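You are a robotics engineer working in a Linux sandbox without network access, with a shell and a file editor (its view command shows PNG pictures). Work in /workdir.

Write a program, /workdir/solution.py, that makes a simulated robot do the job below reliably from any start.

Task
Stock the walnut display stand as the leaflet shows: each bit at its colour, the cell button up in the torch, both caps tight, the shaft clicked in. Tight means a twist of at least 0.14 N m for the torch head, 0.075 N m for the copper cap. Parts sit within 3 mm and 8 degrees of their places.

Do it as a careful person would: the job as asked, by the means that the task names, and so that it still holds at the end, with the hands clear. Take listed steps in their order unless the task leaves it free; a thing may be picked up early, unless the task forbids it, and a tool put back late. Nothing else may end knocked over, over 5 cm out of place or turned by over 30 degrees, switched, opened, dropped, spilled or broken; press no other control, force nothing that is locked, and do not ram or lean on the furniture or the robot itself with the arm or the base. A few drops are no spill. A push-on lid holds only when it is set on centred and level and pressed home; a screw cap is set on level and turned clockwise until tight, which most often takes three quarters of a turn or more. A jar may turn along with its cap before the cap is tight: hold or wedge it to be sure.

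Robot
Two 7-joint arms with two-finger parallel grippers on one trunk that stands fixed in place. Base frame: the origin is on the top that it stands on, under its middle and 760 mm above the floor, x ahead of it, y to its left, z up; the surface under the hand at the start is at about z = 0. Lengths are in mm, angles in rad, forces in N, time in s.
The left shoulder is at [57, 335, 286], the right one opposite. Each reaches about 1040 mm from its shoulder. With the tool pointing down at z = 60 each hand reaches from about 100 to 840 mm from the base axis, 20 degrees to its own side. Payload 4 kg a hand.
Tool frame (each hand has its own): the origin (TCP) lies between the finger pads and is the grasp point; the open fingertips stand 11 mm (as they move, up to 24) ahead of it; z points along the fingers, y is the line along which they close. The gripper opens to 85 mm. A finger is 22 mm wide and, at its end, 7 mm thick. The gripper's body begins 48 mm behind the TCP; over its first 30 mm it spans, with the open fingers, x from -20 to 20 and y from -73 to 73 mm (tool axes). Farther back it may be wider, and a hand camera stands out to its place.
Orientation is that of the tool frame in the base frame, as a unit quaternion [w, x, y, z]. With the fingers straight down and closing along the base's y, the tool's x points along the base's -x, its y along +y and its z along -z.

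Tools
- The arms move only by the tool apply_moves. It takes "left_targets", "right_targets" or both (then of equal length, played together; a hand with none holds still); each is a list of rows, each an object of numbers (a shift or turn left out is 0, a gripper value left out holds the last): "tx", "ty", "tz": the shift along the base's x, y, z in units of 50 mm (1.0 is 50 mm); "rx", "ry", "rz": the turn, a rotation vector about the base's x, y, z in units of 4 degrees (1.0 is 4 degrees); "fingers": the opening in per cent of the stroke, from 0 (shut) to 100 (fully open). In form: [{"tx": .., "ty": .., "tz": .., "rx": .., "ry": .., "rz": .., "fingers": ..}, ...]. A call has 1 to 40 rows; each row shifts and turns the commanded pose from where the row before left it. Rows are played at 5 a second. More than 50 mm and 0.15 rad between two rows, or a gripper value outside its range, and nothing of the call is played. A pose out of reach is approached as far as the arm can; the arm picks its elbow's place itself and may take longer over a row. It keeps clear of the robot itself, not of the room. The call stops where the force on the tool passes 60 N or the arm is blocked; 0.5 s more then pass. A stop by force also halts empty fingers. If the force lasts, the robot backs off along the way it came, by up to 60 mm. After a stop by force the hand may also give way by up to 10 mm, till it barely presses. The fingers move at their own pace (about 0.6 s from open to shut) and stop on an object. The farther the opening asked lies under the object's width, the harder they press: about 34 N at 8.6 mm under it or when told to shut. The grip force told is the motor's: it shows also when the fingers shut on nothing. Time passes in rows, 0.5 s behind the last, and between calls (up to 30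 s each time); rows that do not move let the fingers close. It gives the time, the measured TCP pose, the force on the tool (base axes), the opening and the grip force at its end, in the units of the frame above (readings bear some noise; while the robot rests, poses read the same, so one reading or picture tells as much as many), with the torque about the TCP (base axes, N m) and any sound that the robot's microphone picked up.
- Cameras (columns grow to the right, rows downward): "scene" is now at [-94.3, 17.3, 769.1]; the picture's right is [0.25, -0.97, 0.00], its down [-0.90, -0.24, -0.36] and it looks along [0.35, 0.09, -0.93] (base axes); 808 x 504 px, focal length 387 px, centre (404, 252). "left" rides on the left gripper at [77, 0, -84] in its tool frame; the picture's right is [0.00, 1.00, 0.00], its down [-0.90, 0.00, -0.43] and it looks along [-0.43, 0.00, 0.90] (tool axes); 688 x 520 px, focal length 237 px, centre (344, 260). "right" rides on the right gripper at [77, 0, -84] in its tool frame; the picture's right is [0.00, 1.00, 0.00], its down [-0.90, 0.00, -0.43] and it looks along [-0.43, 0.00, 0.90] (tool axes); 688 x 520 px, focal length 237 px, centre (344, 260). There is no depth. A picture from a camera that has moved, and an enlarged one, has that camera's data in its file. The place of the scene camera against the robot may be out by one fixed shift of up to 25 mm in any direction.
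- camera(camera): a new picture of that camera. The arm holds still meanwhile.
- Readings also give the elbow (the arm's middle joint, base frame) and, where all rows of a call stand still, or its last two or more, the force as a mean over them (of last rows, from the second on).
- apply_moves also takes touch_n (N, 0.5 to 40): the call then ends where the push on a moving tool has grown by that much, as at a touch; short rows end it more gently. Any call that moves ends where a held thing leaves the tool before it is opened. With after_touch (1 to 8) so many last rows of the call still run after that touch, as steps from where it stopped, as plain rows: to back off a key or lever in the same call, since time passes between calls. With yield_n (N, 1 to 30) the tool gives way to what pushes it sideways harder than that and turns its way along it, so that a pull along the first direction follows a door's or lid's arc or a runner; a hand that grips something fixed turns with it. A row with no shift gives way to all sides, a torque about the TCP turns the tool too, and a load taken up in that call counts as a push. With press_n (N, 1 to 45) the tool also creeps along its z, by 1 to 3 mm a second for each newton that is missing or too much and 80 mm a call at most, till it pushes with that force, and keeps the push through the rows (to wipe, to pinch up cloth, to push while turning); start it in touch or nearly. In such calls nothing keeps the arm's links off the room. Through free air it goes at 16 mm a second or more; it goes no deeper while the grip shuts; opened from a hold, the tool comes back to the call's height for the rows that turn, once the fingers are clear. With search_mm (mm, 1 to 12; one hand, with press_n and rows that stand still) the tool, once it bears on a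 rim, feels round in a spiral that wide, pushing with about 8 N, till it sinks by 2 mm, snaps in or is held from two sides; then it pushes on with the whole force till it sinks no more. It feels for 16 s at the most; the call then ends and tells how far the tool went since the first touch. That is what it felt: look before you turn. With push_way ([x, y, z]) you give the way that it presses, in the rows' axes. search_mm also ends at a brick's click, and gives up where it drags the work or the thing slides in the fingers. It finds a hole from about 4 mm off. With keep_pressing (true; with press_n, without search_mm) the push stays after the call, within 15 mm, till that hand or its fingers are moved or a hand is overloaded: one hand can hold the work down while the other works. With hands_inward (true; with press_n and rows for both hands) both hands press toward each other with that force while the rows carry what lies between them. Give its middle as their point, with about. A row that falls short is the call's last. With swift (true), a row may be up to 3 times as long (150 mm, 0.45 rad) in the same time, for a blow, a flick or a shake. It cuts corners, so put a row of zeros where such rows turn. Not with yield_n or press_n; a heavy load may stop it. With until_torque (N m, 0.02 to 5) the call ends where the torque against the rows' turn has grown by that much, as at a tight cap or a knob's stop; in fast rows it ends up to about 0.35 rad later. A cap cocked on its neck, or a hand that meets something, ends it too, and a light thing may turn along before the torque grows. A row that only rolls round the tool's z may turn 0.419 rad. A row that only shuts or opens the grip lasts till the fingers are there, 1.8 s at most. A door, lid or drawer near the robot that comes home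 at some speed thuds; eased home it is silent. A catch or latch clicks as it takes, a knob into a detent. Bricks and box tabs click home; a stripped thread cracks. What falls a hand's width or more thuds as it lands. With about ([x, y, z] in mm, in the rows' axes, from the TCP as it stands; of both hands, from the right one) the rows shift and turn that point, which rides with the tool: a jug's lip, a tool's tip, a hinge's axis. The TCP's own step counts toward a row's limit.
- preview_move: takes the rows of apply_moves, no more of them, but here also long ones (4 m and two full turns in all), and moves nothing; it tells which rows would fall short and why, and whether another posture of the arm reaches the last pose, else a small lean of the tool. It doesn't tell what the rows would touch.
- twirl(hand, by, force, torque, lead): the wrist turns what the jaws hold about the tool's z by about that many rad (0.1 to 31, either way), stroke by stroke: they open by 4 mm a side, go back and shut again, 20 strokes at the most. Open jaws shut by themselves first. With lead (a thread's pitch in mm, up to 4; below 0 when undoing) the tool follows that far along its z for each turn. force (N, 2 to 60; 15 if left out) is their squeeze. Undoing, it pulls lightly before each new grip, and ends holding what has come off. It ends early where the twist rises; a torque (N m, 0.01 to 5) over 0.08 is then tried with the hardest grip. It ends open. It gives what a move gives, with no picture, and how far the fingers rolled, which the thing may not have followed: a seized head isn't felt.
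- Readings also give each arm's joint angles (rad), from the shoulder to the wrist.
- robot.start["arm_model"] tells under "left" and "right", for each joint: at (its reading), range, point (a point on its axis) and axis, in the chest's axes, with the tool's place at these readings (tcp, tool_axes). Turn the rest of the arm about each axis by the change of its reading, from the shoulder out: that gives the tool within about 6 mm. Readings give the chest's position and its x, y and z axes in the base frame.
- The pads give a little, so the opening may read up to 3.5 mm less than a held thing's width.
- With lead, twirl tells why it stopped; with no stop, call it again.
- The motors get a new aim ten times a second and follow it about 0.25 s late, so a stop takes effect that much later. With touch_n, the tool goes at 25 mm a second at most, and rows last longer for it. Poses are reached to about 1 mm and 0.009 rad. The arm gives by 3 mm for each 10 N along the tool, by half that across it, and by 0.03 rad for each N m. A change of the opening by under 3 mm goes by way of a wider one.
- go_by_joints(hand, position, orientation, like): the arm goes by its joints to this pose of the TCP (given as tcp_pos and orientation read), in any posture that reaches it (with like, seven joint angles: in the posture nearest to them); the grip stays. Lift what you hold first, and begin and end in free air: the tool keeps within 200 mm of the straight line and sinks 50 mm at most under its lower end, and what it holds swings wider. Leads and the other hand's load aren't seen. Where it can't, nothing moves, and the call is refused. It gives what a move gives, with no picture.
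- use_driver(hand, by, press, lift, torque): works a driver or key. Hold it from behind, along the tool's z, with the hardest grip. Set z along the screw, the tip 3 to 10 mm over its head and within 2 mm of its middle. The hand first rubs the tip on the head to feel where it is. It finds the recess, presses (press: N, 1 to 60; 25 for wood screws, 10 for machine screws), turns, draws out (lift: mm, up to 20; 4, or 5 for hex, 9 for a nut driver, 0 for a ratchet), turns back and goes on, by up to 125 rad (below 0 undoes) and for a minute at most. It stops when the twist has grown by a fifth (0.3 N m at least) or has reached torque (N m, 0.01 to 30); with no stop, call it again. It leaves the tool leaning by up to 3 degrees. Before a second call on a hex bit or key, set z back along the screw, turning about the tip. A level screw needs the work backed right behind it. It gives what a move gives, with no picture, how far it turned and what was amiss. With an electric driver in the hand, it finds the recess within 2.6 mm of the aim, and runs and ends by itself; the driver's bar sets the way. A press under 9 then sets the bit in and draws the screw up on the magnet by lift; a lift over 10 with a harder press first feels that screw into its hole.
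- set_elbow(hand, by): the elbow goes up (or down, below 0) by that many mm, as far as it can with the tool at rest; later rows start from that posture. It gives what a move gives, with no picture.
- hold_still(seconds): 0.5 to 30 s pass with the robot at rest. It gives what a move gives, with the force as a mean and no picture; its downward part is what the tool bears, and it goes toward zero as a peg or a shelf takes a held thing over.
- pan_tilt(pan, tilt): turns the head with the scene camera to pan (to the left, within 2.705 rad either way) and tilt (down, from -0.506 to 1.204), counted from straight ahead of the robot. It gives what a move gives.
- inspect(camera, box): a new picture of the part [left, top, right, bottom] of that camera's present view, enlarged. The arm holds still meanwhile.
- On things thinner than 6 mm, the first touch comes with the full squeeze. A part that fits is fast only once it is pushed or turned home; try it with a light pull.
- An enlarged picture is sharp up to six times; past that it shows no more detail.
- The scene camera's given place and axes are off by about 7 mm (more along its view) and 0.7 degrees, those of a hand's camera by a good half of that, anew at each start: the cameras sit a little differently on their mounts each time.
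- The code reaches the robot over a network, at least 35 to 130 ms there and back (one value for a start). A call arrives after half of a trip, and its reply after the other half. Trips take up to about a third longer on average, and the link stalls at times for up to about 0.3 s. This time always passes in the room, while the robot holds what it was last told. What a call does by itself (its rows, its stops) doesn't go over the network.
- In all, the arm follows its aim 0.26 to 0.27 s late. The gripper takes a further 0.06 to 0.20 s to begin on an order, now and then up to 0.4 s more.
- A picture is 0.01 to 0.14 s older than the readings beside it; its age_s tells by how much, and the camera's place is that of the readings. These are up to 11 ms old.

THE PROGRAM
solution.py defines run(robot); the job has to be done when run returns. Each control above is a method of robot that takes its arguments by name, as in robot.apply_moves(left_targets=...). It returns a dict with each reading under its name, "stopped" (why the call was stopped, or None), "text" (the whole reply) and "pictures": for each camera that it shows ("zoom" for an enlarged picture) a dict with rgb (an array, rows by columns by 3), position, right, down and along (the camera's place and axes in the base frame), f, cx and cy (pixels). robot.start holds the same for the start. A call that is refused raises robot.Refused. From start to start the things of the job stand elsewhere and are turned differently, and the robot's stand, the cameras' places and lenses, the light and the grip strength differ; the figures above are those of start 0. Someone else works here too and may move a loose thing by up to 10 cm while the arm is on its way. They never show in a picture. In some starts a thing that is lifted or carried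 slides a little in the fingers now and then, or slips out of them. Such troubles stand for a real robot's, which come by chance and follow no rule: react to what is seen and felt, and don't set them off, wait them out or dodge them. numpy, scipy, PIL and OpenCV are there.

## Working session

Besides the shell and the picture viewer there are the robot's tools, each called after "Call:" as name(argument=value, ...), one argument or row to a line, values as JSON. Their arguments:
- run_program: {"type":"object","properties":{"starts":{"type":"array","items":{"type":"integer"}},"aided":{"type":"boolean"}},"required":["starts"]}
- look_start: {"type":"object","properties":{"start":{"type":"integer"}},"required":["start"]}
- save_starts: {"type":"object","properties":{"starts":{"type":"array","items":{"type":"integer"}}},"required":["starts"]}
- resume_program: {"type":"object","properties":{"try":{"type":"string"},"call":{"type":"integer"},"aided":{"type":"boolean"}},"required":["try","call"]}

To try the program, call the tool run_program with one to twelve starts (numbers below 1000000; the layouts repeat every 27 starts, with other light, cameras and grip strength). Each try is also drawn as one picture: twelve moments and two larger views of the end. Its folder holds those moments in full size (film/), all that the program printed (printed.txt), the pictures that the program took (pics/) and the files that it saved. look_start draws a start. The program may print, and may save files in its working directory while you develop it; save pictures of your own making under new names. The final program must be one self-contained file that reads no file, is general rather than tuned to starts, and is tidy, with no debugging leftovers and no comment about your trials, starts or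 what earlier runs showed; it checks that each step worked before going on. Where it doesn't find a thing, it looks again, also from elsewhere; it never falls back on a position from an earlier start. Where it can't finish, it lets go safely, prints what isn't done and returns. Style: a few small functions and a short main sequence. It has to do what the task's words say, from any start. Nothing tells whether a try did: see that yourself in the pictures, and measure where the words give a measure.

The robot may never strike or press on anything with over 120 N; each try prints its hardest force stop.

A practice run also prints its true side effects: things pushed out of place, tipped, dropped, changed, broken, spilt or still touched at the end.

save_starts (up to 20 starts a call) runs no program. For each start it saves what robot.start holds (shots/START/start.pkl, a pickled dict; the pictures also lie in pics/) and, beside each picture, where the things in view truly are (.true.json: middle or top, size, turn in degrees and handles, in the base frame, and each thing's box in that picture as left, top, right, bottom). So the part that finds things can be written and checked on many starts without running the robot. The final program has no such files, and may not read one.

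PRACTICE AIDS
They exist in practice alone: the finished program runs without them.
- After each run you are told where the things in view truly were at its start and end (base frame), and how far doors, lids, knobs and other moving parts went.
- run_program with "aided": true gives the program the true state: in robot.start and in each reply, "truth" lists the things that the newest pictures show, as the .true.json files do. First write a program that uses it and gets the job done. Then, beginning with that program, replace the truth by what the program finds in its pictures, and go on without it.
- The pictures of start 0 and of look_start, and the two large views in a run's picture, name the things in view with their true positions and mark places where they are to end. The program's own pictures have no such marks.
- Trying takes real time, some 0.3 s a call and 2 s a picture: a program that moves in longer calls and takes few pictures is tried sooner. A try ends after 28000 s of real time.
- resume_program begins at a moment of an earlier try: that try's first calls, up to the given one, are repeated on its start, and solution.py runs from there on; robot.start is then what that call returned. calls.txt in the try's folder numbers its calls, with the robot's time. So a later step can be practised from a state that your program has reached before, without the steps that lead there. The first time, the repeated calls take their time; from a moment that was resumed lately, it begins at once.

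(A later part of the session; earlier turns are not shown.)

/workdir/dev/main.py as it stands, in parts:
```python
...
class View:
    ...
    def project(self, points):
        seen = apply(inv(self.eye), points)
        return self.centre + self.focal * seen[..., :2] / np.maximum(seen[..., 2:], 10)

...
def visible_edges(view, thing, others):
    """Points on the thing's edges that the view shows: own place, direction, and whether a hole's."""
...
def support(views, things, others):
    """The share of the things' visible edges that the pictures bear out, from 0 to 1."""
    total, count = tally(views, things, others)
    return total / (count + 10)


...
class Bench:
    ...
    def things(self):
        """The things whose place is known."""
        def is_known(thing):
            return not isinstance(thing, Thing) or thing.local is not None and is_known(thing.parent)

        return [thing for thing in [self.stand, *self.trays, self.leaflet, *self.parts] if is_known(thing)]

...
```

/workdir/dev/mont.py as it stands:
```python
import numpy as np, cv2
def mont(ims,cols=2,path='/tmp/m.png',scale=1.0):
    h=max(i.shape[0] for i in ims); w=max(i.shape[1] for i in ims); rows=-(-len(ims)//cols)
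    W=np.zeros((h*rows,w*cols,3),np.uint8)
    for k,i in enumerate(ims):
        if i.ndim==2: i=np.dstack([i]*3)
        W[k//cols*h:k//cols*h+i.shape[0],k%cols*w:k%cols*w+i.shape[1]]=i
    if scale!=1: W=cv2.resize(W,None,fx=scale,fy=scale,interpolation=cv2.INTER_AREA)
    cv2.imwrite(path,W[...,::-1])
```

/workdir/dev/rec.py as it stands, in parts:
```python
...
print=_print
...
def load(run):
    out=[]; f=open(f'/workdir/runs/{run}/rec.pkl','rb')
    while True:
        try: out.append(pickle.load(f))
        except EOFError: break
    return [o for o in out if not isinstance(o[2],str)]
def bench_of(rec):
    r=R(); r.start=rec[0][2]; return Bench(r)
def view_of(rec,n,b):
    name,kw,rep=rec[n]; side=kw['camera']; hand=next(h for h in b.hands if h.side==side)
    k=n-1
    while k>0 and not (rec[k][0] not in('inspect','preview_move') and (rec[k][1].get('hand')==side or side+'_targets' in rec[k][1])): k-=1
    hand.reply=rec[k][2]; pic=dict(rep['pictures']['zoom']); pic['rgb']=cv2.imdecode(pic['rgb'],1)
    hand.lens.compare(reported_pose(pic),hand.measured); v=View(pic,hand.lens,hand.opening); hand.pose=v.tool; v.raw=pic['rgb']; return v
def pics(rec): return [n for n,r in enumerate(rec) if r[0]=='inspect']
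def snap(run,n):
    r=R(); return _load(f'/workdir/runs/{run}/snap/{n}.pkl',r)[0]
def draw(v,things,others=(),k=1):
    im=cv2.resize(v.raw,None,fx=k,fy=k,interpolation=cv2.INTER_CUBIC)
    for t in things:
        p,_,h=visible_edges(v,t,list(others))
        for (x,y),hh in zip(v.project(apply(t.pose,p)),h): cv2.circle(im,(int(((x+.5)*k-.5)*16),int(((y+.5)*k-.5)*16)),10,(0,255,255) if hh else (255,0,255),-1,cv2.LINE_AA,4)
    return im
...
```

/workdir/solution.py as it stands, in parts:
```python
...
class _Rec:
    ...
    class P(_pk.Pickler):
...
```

Call:
run_program(
  starts=[3,6,20,21],
  aided=true,
)

```text
start 3: the program ran to its end; ended at 317 s after 155 calls; force stops 0; side effects: none; picture: runs/018_start3/film.png
truly, at the start (base frame, mm): walnut display stand middle [186.0, -81.0, 16.0], turned -95.0 degrees; torch barrel middle [307.0, -58.0, 36.0], turned -167.0 degrees; driver handle middle [372.0, 197.0, 11.0], turned 51.0 degrees; copper capsule middle [185.0, -390.0, 26.0], turned -118.0 degrees; pocket pen middle [315.0, -327.0, 65.0], turned -90.0 degrees; mini pry bar middle [335.0, -355.0, 55.0], turned -90.0 degrees; purple cell middle [408.0, -303.0, 33.0], turned -98.0 degrees; bit rail middle [197.0, 145.0, 27.0], turned -82.0 degrees; long red bit middle [237.0, 150.0, 30.0], turned -82.0 degrees; long orange bit middle [280.0, 114.0, 30.0], turned -82.0 degrees; long yellow bit middle [269.0, 197.0, 30.0], turned -82.0 degrees; long green bit middle [232.0, 192.0, 30.0], turned -82.0 degrees; long blue bit middle [275.0, 155.0, 30.0], turned -82.0 degrees; long white bit middle [243.0, 109.0, 30.0], turned -82.0 degrees; brass compass middle [217.0, -271.0, 28.0], turned -90.0 degrees; brass token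 middle [215.0, -342.0, 23.0], turned -90.0 degrees
truly, at the end (base frame, mm): walnut display stand middle [186.0, -81.0, 16.0], turned -95.0 degrees; torch barrel middle [307.0, -58.0, 36.0], turned -167.0 degrees; driver handle middle [372.0, 197.0, 11.0], turned 51.0 degrees; copper capsule middle [185.0, -390.0, 26.0], turned -118.0 degrees; pocket pen middle [315.0, -327.0, 65.0], turned -90.0 degrees; mini pry bar middle [335.0, -355.0, 55.0], turned -90.0 degrees; purple cell middle [408.0, -303.0, 33.0], turned -98.0 degrees; bit rail middle [197.0, 145.0, 27.0], turned -82.0 degrees; long red bit middle [237.0, 150.0, 30.0], turned -82.0 degrees; long orange bit middle [280.0, 114.0, 30.0], turned -82.0 degrees; long yellow bit middle [269.0, 197.0, 30.0], turned -82.0 degrees; long green bit middle [232.0, 192.0, 30.0], turned -82.0 degrees; long blue bit middle [275.0, 155.0, 30.0], turned -82.0 degrees; long white bit middle [243.0, 109.0, 30.0], turned -82.0 degrees; brass compass middle [217.0, -271.0, 28.0], turned -90.0 degrees; brass token middle [215.0, -342.0, 23.0], turned -90.0 degrees
145s Not seen so far: driver handle, cell

start 6: the program ran to its end; ended at 321 s after 148 calls; force stops 0; side effects: none; picture: runs/018_start6/film.png
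truly, at the start (base frame, mm): walnut display stand middle [260.0, 78.0, 16.0], turned -99.0 degrees; torch barrel middle [400.0, -178.0, 36.0], turned -88.0 degrees; driver handle middle [498.0, 349.0, 39.0], turned -54.0 degrees; copper capsule middle [156.0, -191.0, 9.0], turned -114.0 degrees; pocket pen middle [315.0, -177.0, 65.0], turned -90.0 degrees; mini pry bar middle [335.0, -205.0, 55.0], turned -89.0 degrees; purple cell middle [433.0, -137.0, 33.0], turned 6.0 degrees; bit rail middle [188.0, 307.0, 27.0], turned -89.0 degrees; long red bit middle [229.0, 307.0, 30.0], turned -89.0 degrees; long orange bit middle [268.0, 266.0, 30.0], turned -89.0 degrees; long yellow bit middle [266.0, 350.0, 30.0], turned -89.0 degrees; long green bit middle [228.0, 349.0, 30.0], turned -89.0 degrees; long blue bit middle [267.0, 308.0, 30.0], turned -89.0 degrees; long white bit middle [230.0, 265.0, 30.0], turned -89.0 degrees; brass compass middle [217.0, -121.0, 28.0], turned -90.0 degrees; brass token middle [215.0, -191.0, 23.0], turned -90.0 degrees
truly, at the end (base frame, mm): walnut display stand middle [260.0, 78.0, 16.0], turned -99.0 degrees; torch barrel middle [400.0, -178.0, 36.0], turned -88.0 degrees; driver handle middle [498.0, 349.0, 39.0], turned -54.0 degrees; copper capsule middle [156.0, -191.0, 9.0], turned -114.0 degrees; pocket pen middle [315.0, -177.0, 65.0], turned -90.0 degrees; mini pry bar middle [335.0, -205.0, 55.0], turned -89.0 degrees; purple cell middle [433.0, -137.0, 33.0], turned 6.0 degrees; bit rail middle [188.0, 307.0, 27.0], turned -89.0 degrees; long red bit middle [229.0, 307.0, 30.0], turned -89.0 degrees; long orange bit middle [268.0, 266.0, 30.0], turned -89.0 degrees; long yellow bit middle [266.0, 350.0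, 30.0], turned -89.0 degrees; long green bit middle [228.0, 349.0, 30.0], turned -89.0 degrees; long blue bit middle [267.0, 308.0, 30.0], turned -89.0 degrees; long white bit middle [230.0, 265.0, 30.0], turned -89.0 degrees; brass compass middle [217.0, -121.0, 28.0], turned -90.0 degrees; brass token middle [215.0, -191.0, 23.0], turned -90.0 degrees
156s Not seen so far: driver handle

start 20: the program ran to its end; ended at 161 s after 76 calls; force stops 0; side effects: none; picture: runs/018_start20/film.png
truly, at the start (base frame, mm): walnut display stand middle [194.0, 151.0, 16.0], turned -92.0 degrees; torch barrel middle [279.0, -55.0, 41.0], turned -90.0 degrees; driver handle middle [283.0, 407.0, 44.0], turned -90.0 degrees; copper capsule middle [135.0, -231.0, 26.0], turned -170.0 degrees; pocket pen middle [265.0, -127.0, 65.0], turned -90.0 degrees; mini pry bar middle [285.0, -155.0, 55.0], turned -90.0 degrees; purple cell middle [388.0, -109.0, 33.0], turned 11.0 degrees; bit rail middle [160.0, 375.0, 27.0], turned -90.0 degrees; long red bit middle [201.0, 375.0, 30.0], turned -90.0 degrees; long orange bit middle [239.0, 333.0, 30.0], turned -90.0 degrees; long yellow bit middle [239.0, 417.0, 30.0], turned -90.0 degrees; long green bit middle [201.0, 417.0, 30.0], turned -90.0 degrees; long blue bit middle [239.0, 375.0, 30.0], turned -90.0 degrees; long white bit middle [201.0, 333.0, 30.0], turned -90.0 degrees; brass compass middle [167.0, -71.0, 28.0], turned -90.0 degrees; brass token middle [165.0, -142.0, 23.0], turned -90.0 degrees
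truly, at the end (base frame, mm): walnut display stand middle [194.0, 151.0, 16.0], turned -92.0 degrees; torch barrel middle [279.0, -55.0, 41.0], turned -90.0 degrees; driver handle middle [283.0, 407.0, 44.0], turned -90.0 degrees; copper capsule middle [135.0, -231.0, 26.0], turned -170.0 degrees; pocket pen middle [265.0, -127.0, 65.0], turned -90.0 degrees; mini pry bar middle [285.0, -155.0, 55.0], turned -90.0 degrees; purple cell middle [388.0, -109.0, 33.0], turned 11.0 degrees; bit rail middle [160.0, 375.0, 27.0], turned -90.0 degrees; long red bit middle [201.0, 375.0, 30.0], turned -90.0 degrees; long orange bit middle [239.0, 333.0, 30.0], turned -90.0 degrees; long yellow bit middle [239.0, 417.0, 30.0], turned -90.0 degrees; long green bit middle [201.0, 417.0, 30.0], turned -90.0 degrees; long blue bit middle [239.0, 375.0, 30.0], turned -90.0 degrees; long white bit middle [201.0, 333.0, 30.0], turned -90.0 degrees; brass compass middle [167.0, -71.0, 28.0], turned -90.0 degrees; brass token middle [165.0, -142.0, 23.0], turned -90.0 degrees

start 21: the program ran to its end; ended at 330 s after 154 calls; force stops 0; side effects: none; picture: runs/018_start21/film.png
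truly, at the start (base frame, mm): walnut display stand middle [183.0, 34.0, 16.0], turned -69.0 degrees; torch barrel middle [279.0, -155.0, 41.0], turned -90.0 degrees; driver handle middle [324.0, 310.0, 39.0], turned -104.0 degrees; copper capsule middle [103.0, -270.0, 9.0], turned 100.0 degrees; pocket pen middle [265.0, -227.0, 65.0], turned -90.0 degrees; mini pry bar middle [285.0, -255.0, 55.0], turned -90.0 degrees; purple cell middle [452.0, -195.0, 33.0], turned 86.0 degrees; bit rail middle [150.0, 283.0, 27.0], turned -91.0 degrees; long red bit middle [191.0, 282.0, 30.0], turned -91.0 degrees; long orange bit middle [229.0, 240.0, 30.0], turned -91.0 degrees; long yellow bit middle [230.0, 324.0, 30.0], turned -91.0 degrees; long green bit middle [192.0, 324.0, 30.0], turned -91.0 degrees; long blue bit middle [229.0, 282.0, 30.0], turned -91.0 degrees; long white bit middle [191.0, 240.0, 30.0], turned -91.0 degrees; brass compass middle [167.0, -171.0, 28.0], turned -90.0 degrees; brass token middle [165.0, -242.0, 23.0], turned -90.0 degrees
truly, at the end (base frame, mm): walnut display stand middle [183.0, 34.0, 16.0], turned -69.0 degrees; torch barrel middle [279.0, -155.0, 41.0], turned -90.0 degrees; driver handle middle [324.0, 310.0, 39.0], turned -104.0 degrees; copper capsule middle [103.0, -270.0, 9.0], turned 100.0 degrees; pocket pen middle [265.0, -227.0, 65.0], turned -90.0 degrees; mini pry bar middle [285.0, -255.0, 55.0], turned -90.0 degrees; purple cell middle [452.0, -195.0, 33.0], turned 86.0 degrees; bit rail middle [150.0, 283.0, 27.0], turned -91.0 degrees; long red bit middle [191.0, 282.0, 30.0], turned -91.0 degrees; long orange bit middle [229.0, 240.0, 30.0], turned -91.0 degrees; long yellow bit middle [230.0, 324.0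, 30.0], turned -91.0 degrees; long green bit middle [192.0, 324.0, 30.0], turned -91.0 degrees; long blue bit middle [229.0, 282.0, 30.0], turned -91.0 degrees; long white bit middle [191.0, 240.0, 30.0], turned -91.0 degrees; brass compass middle [167.0, -171.0, 28.0], turned -90.0 degrees; brass token middle [165.0, -242.0, 23.0], turned -90.0 degrees
156s Not seen so far: copper capsule, cell
```

```bash
cd /workdir/dev; for s in 3 6 20 21; do echo == $s; W=200 ./lg 018_start$s | grep -v '\] [lr] \(apply\|[0-9]\|go_by\)' | grep -v 'support\|preview\|find_board stand' ; done
```

```text
== 3
[ 35 69.7] REFUSED go_by_joints it found no way there; nothing moved
[ 42 83.6] calibrate True (185.8,-80.5,0.0 y-95.1 t0.0) [ 0.3 0.6 -1.92][ 0.25 -0.11 -0.08] [-0.98 -1.29 0.23][-0.24 0.06 0.11]
[ 42 83.6] --- survey torch barrel
[ 42 83.6] slide stand 0.65 (185.8,-80.5,0.0 y-95.1 t0.0)
[ 42 83.6] find_board beige tray 0.57 (273.0,-305.3,0.0 y-90.0 t0.0)
[ 42 83.6] find_board grey tray 0.37 (259.0,153.7,0.0 y-82.3 t0.0)
[ 42 83.6] find_board leaflet 0.44 (380.6,-50.5,0.0 y-90.1 t0.0)
[ 42 83.6] sightings torch barrel [[307.0,-60.0,36.0],[306.0,-60.0,36.0],[305.0,-48.0,42.0]]
[ 42 83.6] sightings driver handle [[183.0,-390.0,40.0],[183.0,-388.0,40.0],[250.0,-431.0,20.0]]
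[ 42 83.6] sightings copper capsule [[185.0,-391.0,27.0],[185.0,-390.0,29.0],[266.0,-431.0,14.0]]
[ 42 83.6] sightings cell [[402.0,-302.0,33.0],[402.0,-302.0,33.0]]
[ 86 145.1] fit_freely torch barrel 0.61 views 5 guesses 7 (307.5,-58.3,-0.3 y12.5 t0.3) TRUE off [ 0.5 -0.11 -0.79] tilt 0 yaw -167.0
[ 86 145.1] fit_freely torch barrel 0.61 views 5 guesses 9 (307.5,-58.3,-0.2 y12.5 t0.3) TRUE off [ 0.48 -0.07 -0.71] tilt 0 yaw -167.0
[ 86 145.1] fit_freely torch barrel 0.24 views 5 guesses 7 (295.2,-83.7,53.8 z>64 t124.0 r-173) TRUE off [ 1.03 0.81 -2.04] tilt 0 yaw -167.0
[ 86 145.1] fit_freely driver handle 0.39 views 2 guesses 3 (192.6,-372.3,56.2 z>-112 t142.7 r-86) TRUE off [-187.93 -590.98 14.61] tilt 90 yaw 51.0
[ 86 145.1] fit_freely driver handle 0.36 views 2 guesses 5 (181.3,-394.7,-0.9 y-23.7 t6.9) TRUE off [-190.54 -587.11 26.28] tilt 90 yaw 51.0
[ 86 145.1] fit_freely driver handle 0.30 views 3 guesses 8 (224.0,-428.6,13.7 z>-0 t84.6 r99) TRUE off [-109.72 -625.9 6.39] tilt 90 yaw 51.0
[ 86 145.1] fit_freely copper capsule 0.53 views 2 guesses 7 (184.9,-390.4,1.9 y2.0 t0.1) TRUE off [-0.02 -0.45 1.37] tilt 0 yaw -118.0
[ 86 145.1] fit_freely copper capsule 0.53 views 2 guesses 7 (185.0,-390.6,0.9 y1.6 t0.4) TRUE off [-0.11 -0.44 0.43] tilt 0 yaw -118.0
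[ 86 145.1] fit_freely copper capsule 0.35 views 3 guesses 10 (284.2,-435.6,8.6 z>154 t19.8 r136) TRUE off [ 91.47 -41.81 6.63] tilt 0 yaw -118.0
[ 86 145.1] fit_freely cell 0.00 views 4 guesses 4 (410.0,-304.0,2.4 z>164 t15.8 r-52) TRUE off [-6.31 1.42 -0.02] tilt 0 yaw -98.0
[ 86 145.1] fit_freely cell 0.00 views 4 guesses 9 (409.8,-303.7,2.4 z>165 t15.4 r-53) TRUE off [-6.31 1.5 -0.02] tilt 0 yaw -98.0
[ 86 145.1] settle torch barrel None (307.5,-58.1,0.0 y12.5 t0.0) TRUE off [ 0.48 -0.07 -0.5 ] tilt 0 yaw -167.0
[ 86 145.1] settle copper capsule None (185.0,-390.4,0.0 y2.0 t0.0) TRUE off [-0.02 -0.45 -0.5 ] tilt 0 yaw -118.0
[ 86 145.1] PRINT Not seen so far: driver handle,cell
[101 232.1] slide stand 0.61 (185.9,-80.6,0.0 y-95.1 t0.0)
[101 232.1] slide beige tray 0.55 (273.0,-305.4,0.0 y-90.0 t0.0)
[101 232.1] slide grey tray 0.36 (259.1,153.6,0.0 y-82.3 t0.0)
[101 232.1] slide leaflet 0.43 (380.8,-50.6,0.0 y-90.0 t0.0)
[101 232.1] sightings driver handle [[266.0,-434.0,13.0],[252.0,-431.0,15.0],[361.0,210.0,11.0]]
[101 232.1] sightings cell [[398.0,-294.0,25.0],[400.0,-297.0,32.0]]
[154 315.9] fit_freely driver handle 0.24 views 6 guesses 8 (243.6,-420.4,65.3 z>-16 t141.1 r74) TRUE off [-105.13 -624.21 24.39] tilt 90 yaw 51.0
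[154 315.9] fit_freely driver handle 0.29 views 6 guesses 7 (284.9,-435.0,13.9 z>-176 t88.7 r-26) TRUE off [-125.5 -634.68 3.83] tilt 90 yaw 51.0
[154 315.9] fit_freely driver handle 0.53 views 9 guesses 7 (340.0,223.7,10.7 z>-39 t90.1 r150) TRUE off [-2.24 2.24 -0.33] tilt 90 yaw 51.0
[154 315.9] fit_freely cell 0.72 views 8 guesses 9 (408.6,-304.1,-1.0 y82.3 t0.1) TRUE off [ 0.65 -1.05 -2.22] tilt 0 yaw -98.0
[154 315.9] fit_freely cell 0.31 views 8 guesses 7 (394.5,-310.8,19.1 z>56 t75.2 r-20) TRUE off [ 3.82 17.56 -5.84] tilt 0 yaw -98.0
[154 315.9] settle cell None (408.6,-304.0,0.0 y82.3 t0.0) TRUE off [ 0.65 -1.05 -1.25] tilt 0 yaw -98.0
[154 315.9] settle driver handle None (340.0,223.7,10.5 z>-39 t90.0 r150) TRUE off [-2.24 2.24 -0.5 ] tilt 90 yaw 51.0
[154 315.9] ===== token
[154 315.9] real 887 cpu 134
== 6
[ 44 91.2] calibrate True (260.0,78.3,0.0 y-99.2 t0.0) [7.53 3.81 0.22][ 0.03 -0.04 0.27] [ 1.2 4.21 -5.52][-0.13 0.09 0.13]
[ 44 91.2] --- survey torch barrel
[ 44 91.2] slide stand 0.57 (260.0,78.4,0.0 y-99.2 t0.0)
[ 44 91.2] find_board beige tray 0.49 (273.6,-155.2,0.0 y-89.8 t0.0)
[ 44 91.2] find_board grey tray 0.33 (251.0,307.9,0.0 y-88.7 t0.0)
[ 44 91.2] find_board leaflet 0.35 (380.6,100.3,0.0 y-89.9 t0.0)
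[ 44 91.2] sightings torch barrel [[395.0,-179.0,37.0],[400.0,-178.0,36.0],[380.0,-123.0,80.0]]
[ 44 91.2] sightings driver handle [[292.0,128.0,40.0],[264.0,-291.0,14.0],[248.0,-291.0,14.0]]
[ 44 91.2] sightings copper capsule [[267.0,-284.0,14.0],[306.0,174.0,34.0],[238.0,-297.0,14.0]]
[ 44 91.2] sightings cell [[423.0,-140.0,33.0],[424.0,-139.0,33.0]]
[ 98 156.2] fit_freely torch barrel 0.21 views 5 guesses 7 (392.5,-150.6,66.3 z>-78 t136.4 r146) TRUE off [-2.46 3.41 4.58] tilt 0 yaw -88.0
[ 98 156.2] fit_freely torch barrel 0.56 views 5 guesses 8 (399.7,-178.4,2.0 y31.7 t0.2) TRUE off [-0.39 -0.31 1.52] tilt 0 yaw -88.0
[ 98 156.2] fit_freely torch barrel 0.22 views 5 guesses 5 (392.4,-141.9,104.0 z>119 t149.8 r101) TRUE off [-16.15 51.82 37.31] tilt 0 yaw -88.0
[ 98 156.2] fit_freely driver handle 0.17 views 5 guesses 4 (280.3,142.2,72.3 z>-54 t150.9 r172) TRUE off [-206.65 -221.89 -0.29] tilt 0 yaw -54.0
[ 98 156.2] fit_freely driver handle 0.00 views 3 guesses 8 (227.2,-301.5,12.3 z>16 t87.7 r103) TRUE off [-233.77 -640.15 -25.11] tilt 0 yaw -54.0
[ 98 156.2] fit_freely driver handle 0.00 views 3 guesses 7 (286.5,-285.4,12.4 z>-172 t86.9 r124) TRUE off [-249.54 -639.86 -24.55] tilt 0 yaw -54.0
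[ 98 156.2] fit_freely copper capsule 0.00 views 3 guesses 9 (243.0,-275.2,10.4 z>-20 t81.1 r-76) TRUE off [110.75 -92.69 5.39] tilt 90 yaw -114.0
[ 98 156.2] fit_freely copper capsule 0.27 views 5 guesses 8 (301.9,179.8,51.9 z>-48 t154.8 r114) TRUE off [153.18 362.77 19.79] tilt 90 yaw -114.0
[ 98 156.2] fit_freely copper capsule 0.40 views 3 guesses 10 (241.9,-308.2,49.3 z>111 t132.7 r-95) TRUE off [ 79.33 -99.6 23. ] tilt 90 yaw -114.0
[ 98 156.2] fit_freely cell 0.42 views 5 guesses 7 (433.5,-137.3,2.0 z>-167 t18.8 r-84) TRUE off [-9.49 -2.68 -0.93] tilt 0 yaw 6.0
[ 98 156.2] fit_freely cell 0.41 views 5 guesses 5 (417.8,-140.1,62.7 z>12 t166.5 r-70) TRUE off [-7.95 -1.61 -1.22] tilt 0 yaw 6.0
[ 98 156.2] settle torch barrel None (399.6,-178.3,0.0 y31.7 t0.0) TRUE off [-0.39 -0.31 -0.5 ] tilt 0 yaw -88.0
[ 98 156.2] settle cell None (433.5,-137.3,2.0 z>-167 t18.8 r-84) TRUE off [-9.49 -2.68 -0.93] tilt 0 yaw 6.0
[ 98 156.2] settle copper capsule None (241.9,-308.2,49.3 z>111 t132.7 r-95) TRUE off [ 79.33 -99.6 23. ] tilt 90 yaw -114.0
[ 98 156.2] PRINT Not seen so far: driver handle
[112 241.1] slide stand 0.53 (259.9,78.1,0.0 y-99.3 t0.0)
[112 241.1] slide beige tray 0.48 (273.4,-155.3,0.0 y-89.8 t0.0)
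[112 241.1] slide grey tray 0.34 (251.5,307.7,0.0 y-88.8 t0.0)
[112 241.1] slide leaflet 0.35 (381.0,100.3,0.0 y-90.0 t0.0)
[112 241.1] sightings driver handle [[150.0,-191.0,11.0],[487.0,352.0,40.0],[255.0,-281.0,13.0]]
[148 320.0] fit_freely driver handle 0.32 views 6 guesses 6 (127.0,-181.2,10.8 z>-23 t90.6 r84) TRUE off [-335.63 -545.5 -28.67] tilt 0 yaw -54.0
[148 320.0] fit_freely driver handle 0.20 views 7 guesses 7 (486.4,341.0,74.2 z>70 t164.9 r31) TRUE off [-8.19 1.41 -2.01] tilt 0 yaw -54.0
[148 320.0] fit_freely driver handle 0.27 views 7 guesses 8 (288.0,-289.3,12.7 z>169 t90.9 r-25) TRUE off [-247.71 -630.72 -26.93] tilt 0 yaw -54.0
[148 320.0] settle driver handle None (127.0,-181.2,10.8 z>-23 t90.6 r84) TRUE off [-335.63 -545.5 -28.67] tilt 0 yaw -54.0
[148 320.0] ===== token
[148 320.0] real 831 cpu 111
== 20
[ 45 95.9] calibrate True (194.1,151.4,0.0 y-92.4 t0.0) [-0.75 -1.27 -3.33][-0.05 0.54 0.04] [-0.94 -1.33 1.24][ 0.11 0.45 -0.24]
[ 45 95.9] --- survey torch barrel
[ 45 95.9] slide stand 0.54 (194.1,151.3,0.0 y-92.4 t0.0)
[ 45 95.9] find_board beige tray 0.44 (223.1,-104.5,0.0 y-90.1 t0.0)
[ 45 95.9] find_board grey tray 0.43 (222.9,375.1,0.0 y-89.9 t0.0)
[ 45 95.9] find_board leaflet 0.40 (329.9,150.6,0.0 y-90.0 t0.0)
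[ 45 95.9] sightings copper capsule [[217.0,-243.0,15.0],[135.0,-232.0,27.0],[215.0,-242.0,16.0]]
[ 45 95.9] sightings cell [[386.0,-110.0,32.0],[386.0,-109.0,32.0],[391.0,-96.0,21.0]]
[ 76 160.0] fit_freely copper capsule 0.29 views 3 guesses 9 (193.4,-248.7,20.9 z>13 t102.3 r126) TRUE off [ 82.67 -12.13 -10.57] tilt 0 yaw -170.0
[ 76 160.0] fit_freely copper capsule 0.33 views 2 guesses 4 (135.8,-231.3,1.7 y-48.8 t3.8) TRUE off [-0.48 -1.44 1.15] tilt 0 yaw -170.0
[ 76 160.0] fit_freely copper capsule 0.28 views 3 guesses 5 (186.0,-232.9,54.3 z>-112 t159.7 r-175) TRUE off [ 47.73 -10.13 4.42] tilt 0 yaw -170.0
[ 76 160.0] fit_freely cell 0.64 views 5 guesses 10 (386.9,-104.9,-0.2 y-176.0 t4.5) TRUE off [ 0.04 1.92 -1.58] tilt 0 yaw 11.0
[ 76 160.0] fit_freely cell 0.28 views 5 guesses 7 (399.5,-98.9,62.5 z>-137 t156.9 r-106) TRUE off [2.5 1.55 0.3 ] tilt 0 yaw 11.0
[ 76 160.0] fit_freely cell 0.25 views 5 guesses 2 (410.9,-71.0,27.6 z>-124 t106.4 r53) TRUE off [ 6.05 12.58 -14.42] tilt 0 yaw 11.0
[ 76 160.0] settle cell None (386.9,-104.9,-0.2 y-176.0 t4.5) TRUE off [ 0.04 1.92 -1.58] tilt 0 yaw 11.0
[ 76 160.0] settle copper capsule None (134.5,-232.4,0.0 y-48.8 t0.0) TRUE off [-0.48 -1.44 -0.5 ] tilt 0 yaw -170.0
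[ 76 160.0] ===== token
[ 76 160.0] real 428 cpu 47
== 21
[ 42 90.1] calibrate True (183.7,34.1,0.0 y-68.8 t0.0) [-0.6 3.07 -1.36][ 0.29 -0.12 0.14] [-2.92 -1.37 -5.62][0.04 0.17 0.14]
[ 42 90.1] --- survey torch barrel
[ 42 90.1] slide stand 0.60 (183.7,34.1,0.0 y-68.8 t0.0)
[ 42 90.1] find_board beige tray 0.51 (223.4,-205.1,0.0 y-89.9 t0.0)
[ 42 90.1] find_board grey tray 0.35 (213.2,282.3,0.0 y-90.6 t0.0)
[ 42 90.1] find_board leaflet 0.45 (330.0,50.6,0.0 y-89.9 t0.0)
[ 42 90.1] sightings driver handle [[218.0,-333.0,14.0],[313.0,310.0,40.0],[208.0,-93.0,15.0]]
[ 42 90.1] sightings copper capsule [[218.0,-335.0,14.0],[321.0,309.0,24.0],[435.0,-523.0,27.0]]
[ 42 90.1] sightings cell [[443.0,-196.0,33.0],[443.0,-196.0,33.0]]
[ 78 155.8] fit_freely driver handle 0.28 views 3 guesses 8 (239.7,-332.1,16.6 z>-164 t95.1 r-91) TRUE off [-121.22 -652.45 -25.86] tilt 0 yaw -104.0
[ 78 155.8] fit_freely driver handle 0.25 views 3 guesses 9 (333.3,323.4,8.3 z>-124 t44.6 r92) TRUE off [-5.86 -9.04 -3.26] tilt 0 yaw -104.0
[ 78 155.8] fit_freely driver handle 0.33 views 4 guesses 5 (232.1,-79.5,12.4 z>-156 t82.4 r114) TRUE off [-126.79 -404.92 -21.55] tilt 0 yaw -104.0
[ 78 155.8] fit_freely copper capsule 0.26 views 3 guesses 9 (192.2,-324.5,25.7 z>-21 t99.3 r-33) TRUE off [112.71 -63.47 12.54] tilt 90 yaw 100.0
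[ 78 155.8] fit_freely copper capsule 0.25 views 3 guesses 10 (310.6,291.2,35.3 z>59 t122.7 r-85) TRUE off [218.61 579.65 12.58] tilt 90 yaw 100.0
[ 78 155.8] fit_freely copper capsule 0.00 views 3 guesses 10 (431.3,-527.7,2.2 z>50 t13.9 r19) TRUE off [ 332.29 -253.02 17.98] tilt 90 yaw 100.0
[ 78 155.8] fit_freely cell 0.00 views 5 guesses 10 (453.9,-197.0,3.1 z>175 t20.0 r-78) TRUE off [-8.93 -1.11 -0.09] tilt 0 yaw 86.0
[ 78 155.8] fit_freely cell 0.00 views 5 guesses 6 (454.0,-196.8,3.2 z>173 t20.8 r-58) TRUE off [-9.2 -0.56 -0.13] tilt 0 yaw 86.0
[ 78 155.8] settle driver handle None (232.1,-79.5,12.4 z>-156 t82.4 r114) TRUE off [-126.79 -404.92 -21.55] tilt 0 yaw -104.0
[ 78 155.8] PRINT Not seen so far: copper capsule,cell
[ 92 234.9] slide stand 0.56 (183.7,33.8,0.0 y-68.9 t0.0)
[ 92 234.9] slide beige tray 0.47 (223.3,-205.4,0.0 y-89.9 t0.0)
[ 92 234.9] slide grey tray 0.35 (213.3,282.4,0.0 y-90.7 t0.0)
[ 92 234.9] slide leaflet 0.36 (330.0,50.5,0.0 y-89.9 t0.0)
[ 92 234.9] sightings copper capsule [[216.0,-334.0,17.0],[217.0,-334.0,16.0],[546.0,-186.0,17.0]]
[ 92 234.9] sightings cell [[451.0,-196.0,33.0],[442.0,-198.0,32.0],[437.0,-191.0,25.0]]
[154 328.8] fit_freely copper capsule 0.30 views 6 guesses 3 (177.9,-313.1,35.9 z>-86 t128.1 r-80) TRUE off [ 76.23 -63.1 11.22] tilt 90 yaw 100.0
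[154 328.8] fit_freely copper capsule 0.22 views 6 guesses 10 (230.2,-322.3,43.5 z>-100 t142.4 r-72) TRUE off [124.4 -67.56 14.31] tilt 90 yaw 100.0
[154 328.8] fit_freely copper capsule 0.38 views 6 guesses 10 (553.2,-204.9,9.3 z>89 t96.0 r106) TRUE off [450.66 90.48 -2.32] tilt 90 yaw 100.0
[154 328.8] fit_freely cell 0.34 views 10 guesses 10 (479.8,-160.9,23.4 z>-129 t90.1 r-106) TRUE off [ 7.92 9.37 -9.68] tilt 0 yaw 86.0
[154 328.8] fit_freely cell 0.30 views 10 guesses 7 (435.6,-223.0,47.9 z>59 t134.5 r-81) TRUE off [-4.77 -8.56 -7.39] tilt 0 yaw 86.0
[154 328.8] fit_freely cell 0.25 views 10 guesses 1 (414.2,-170.8,16.0 z>-41 t73.5 r90) TRUE off [-14.96 4.12 -7.97] tilt 0 yaw 86.0
[154 328.8] settle copper capsule None (553.2,-204.9,9.3 z>89 t96.0 r106) TRUE off [450.66 90.48 -2.32] tilt 90 yaw 100.0
[154 328.8] settle cell None (479.8,-160.9,23.4 z>-129 t90.1 r-106) TRUE off [ 7.92 9.37 -9.68] tilt 0 yaw 86.0
[154 328.8] ===== token
[154 328.8] real 902 cpu 117
```

```bash
cd /workdir/dev; cat > /tmp/a.py <<'E'
exec(open('rec.py').read())
rec=load('018_start6'); b=bench_of(rec); P=pics(rec); print(P)
vs=[view_of(rec,n,b) for n in P[:6]]
mont([v.raw for v in vs],cols=3,scale=0.95)
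E
python3 /tmp/a.py
```

```text
Traceback (most recent call last):
  File "/tmp/a.py", line 1, in <module>
    exec(open('rec.py').read())
    ~~~~^^^^^^^^^^^^^^^^^^^^^^^
  File "<string>", line 4, in <module>
ModuleNotFoundError: No module named 'mont'
```

View /tmp/m.png

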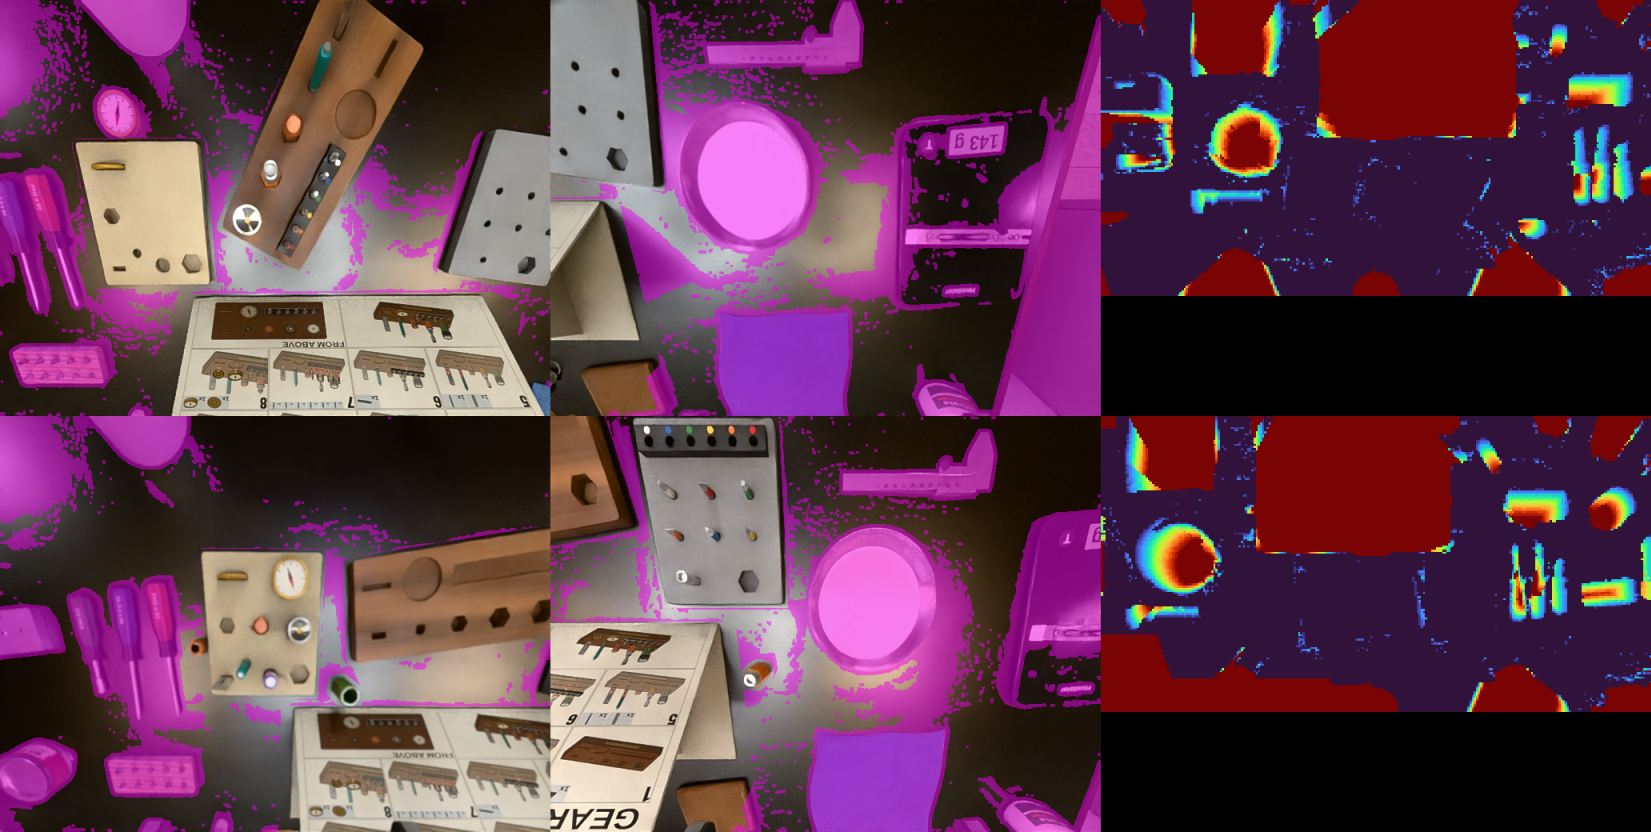

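```bash
cd /workdir/dev; cat > a.py <<'E'
exec(open('rec.py').read())
rec=load('018_start6'); b=bench_of(rec); P=pics(rec); print(P)
vs=[view_of(rec,n,b) for n in P[:6]]
mont([v.raw for v in vs],cols=3,scale=0.95)
E
python3 a.py
```

```text
[4, 5, 9, 10, 13, 14, 20, 25, 28, 36, 41, 44, 48, 49, 50, 51, 52, 53, 54, 55, 56, 57, 58, 59, 60, 61, 62, 63, 64, 65, 68, 69, 70, 71, 72, 73, 74, 75, 76, 77, 78, 81, 82, 83, 84, 85, 86, 87, 88, 89, 90, 91, 92, 93, 94, 95, 96, 97, 98, 103, 104, 107, 108, 111, 112, 115, 116, 117, 118, 119, 120, 123, 124, 129, 130, 131, 136, 137, 138, 141, 142, 145, 146, 147, 148]
```

View /tmp/m.png

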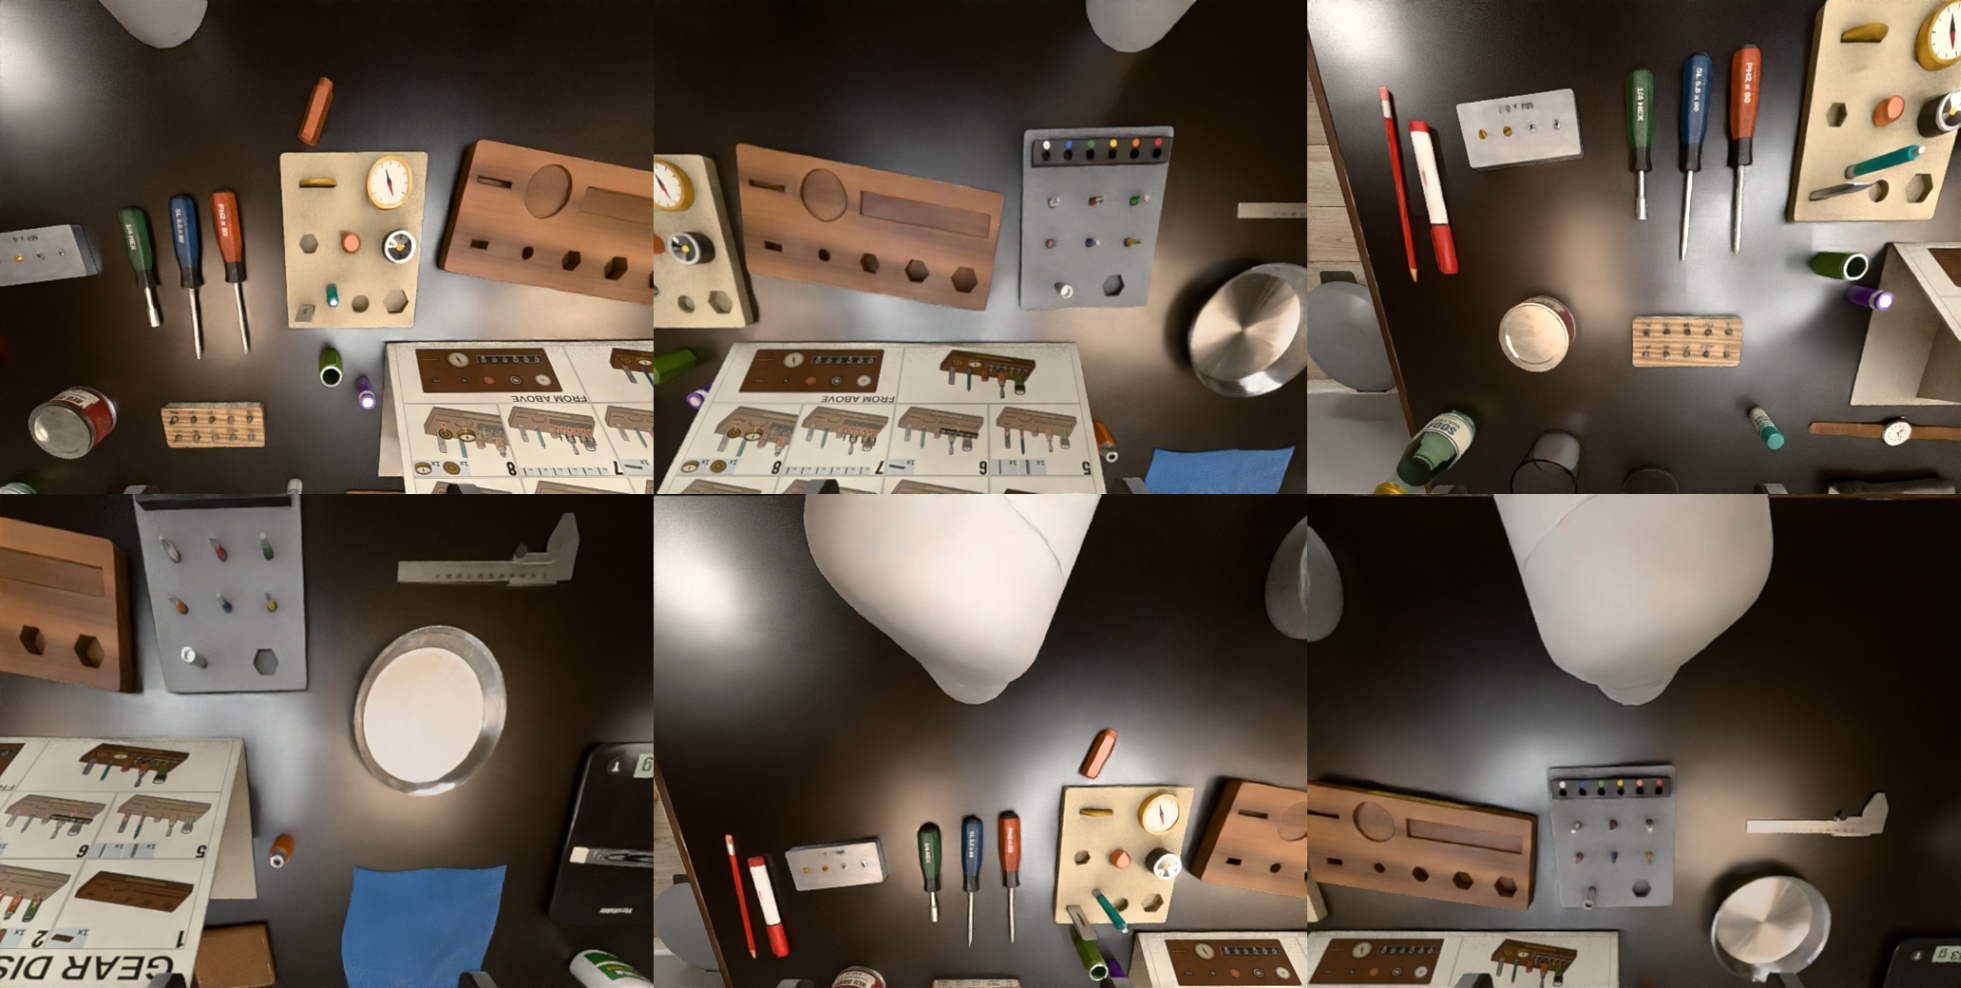

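```bash
cd /workdir/dev; cat > a.py <<'E'
exec(open('rec.py').read())
rec=load('018_start3'); b=snap('018_start3',154); P=[n for n in pics(rec) if 44<n<=86]
c=b.parts[3]
vs=[view_of(rec,n,b) for n in P]
sel=[v for v in vs if np.all(np.abs(v.project(c.middle)-v.centre)<v.size/3)]
print(len(vs),len(sel),[round(support([v],[c],b.things()),2) for v in sel], [len(visible_edges(v,c,b.things())[0]) for v in sel], [len(visible_edges(v,c,[])[0]) for v in sel])
mont([draw(v,[c],b.things()) for v in sel[:6]],cols=3,scale=0.8)
E
python3 a.py
```

```text
37 11 [0.0, 0.0, 0.0, 0.0, 0.0, 0.0, 0.0, 0.0, 0.0, np.float64(0.51), np.float64(0.55)] [0, 0, 0, 0, 0, 0, 0, 0, 0, 303, 304] [0, 0, 0, 0, 0, 0, 0, 0, 0, 303, 304]
```

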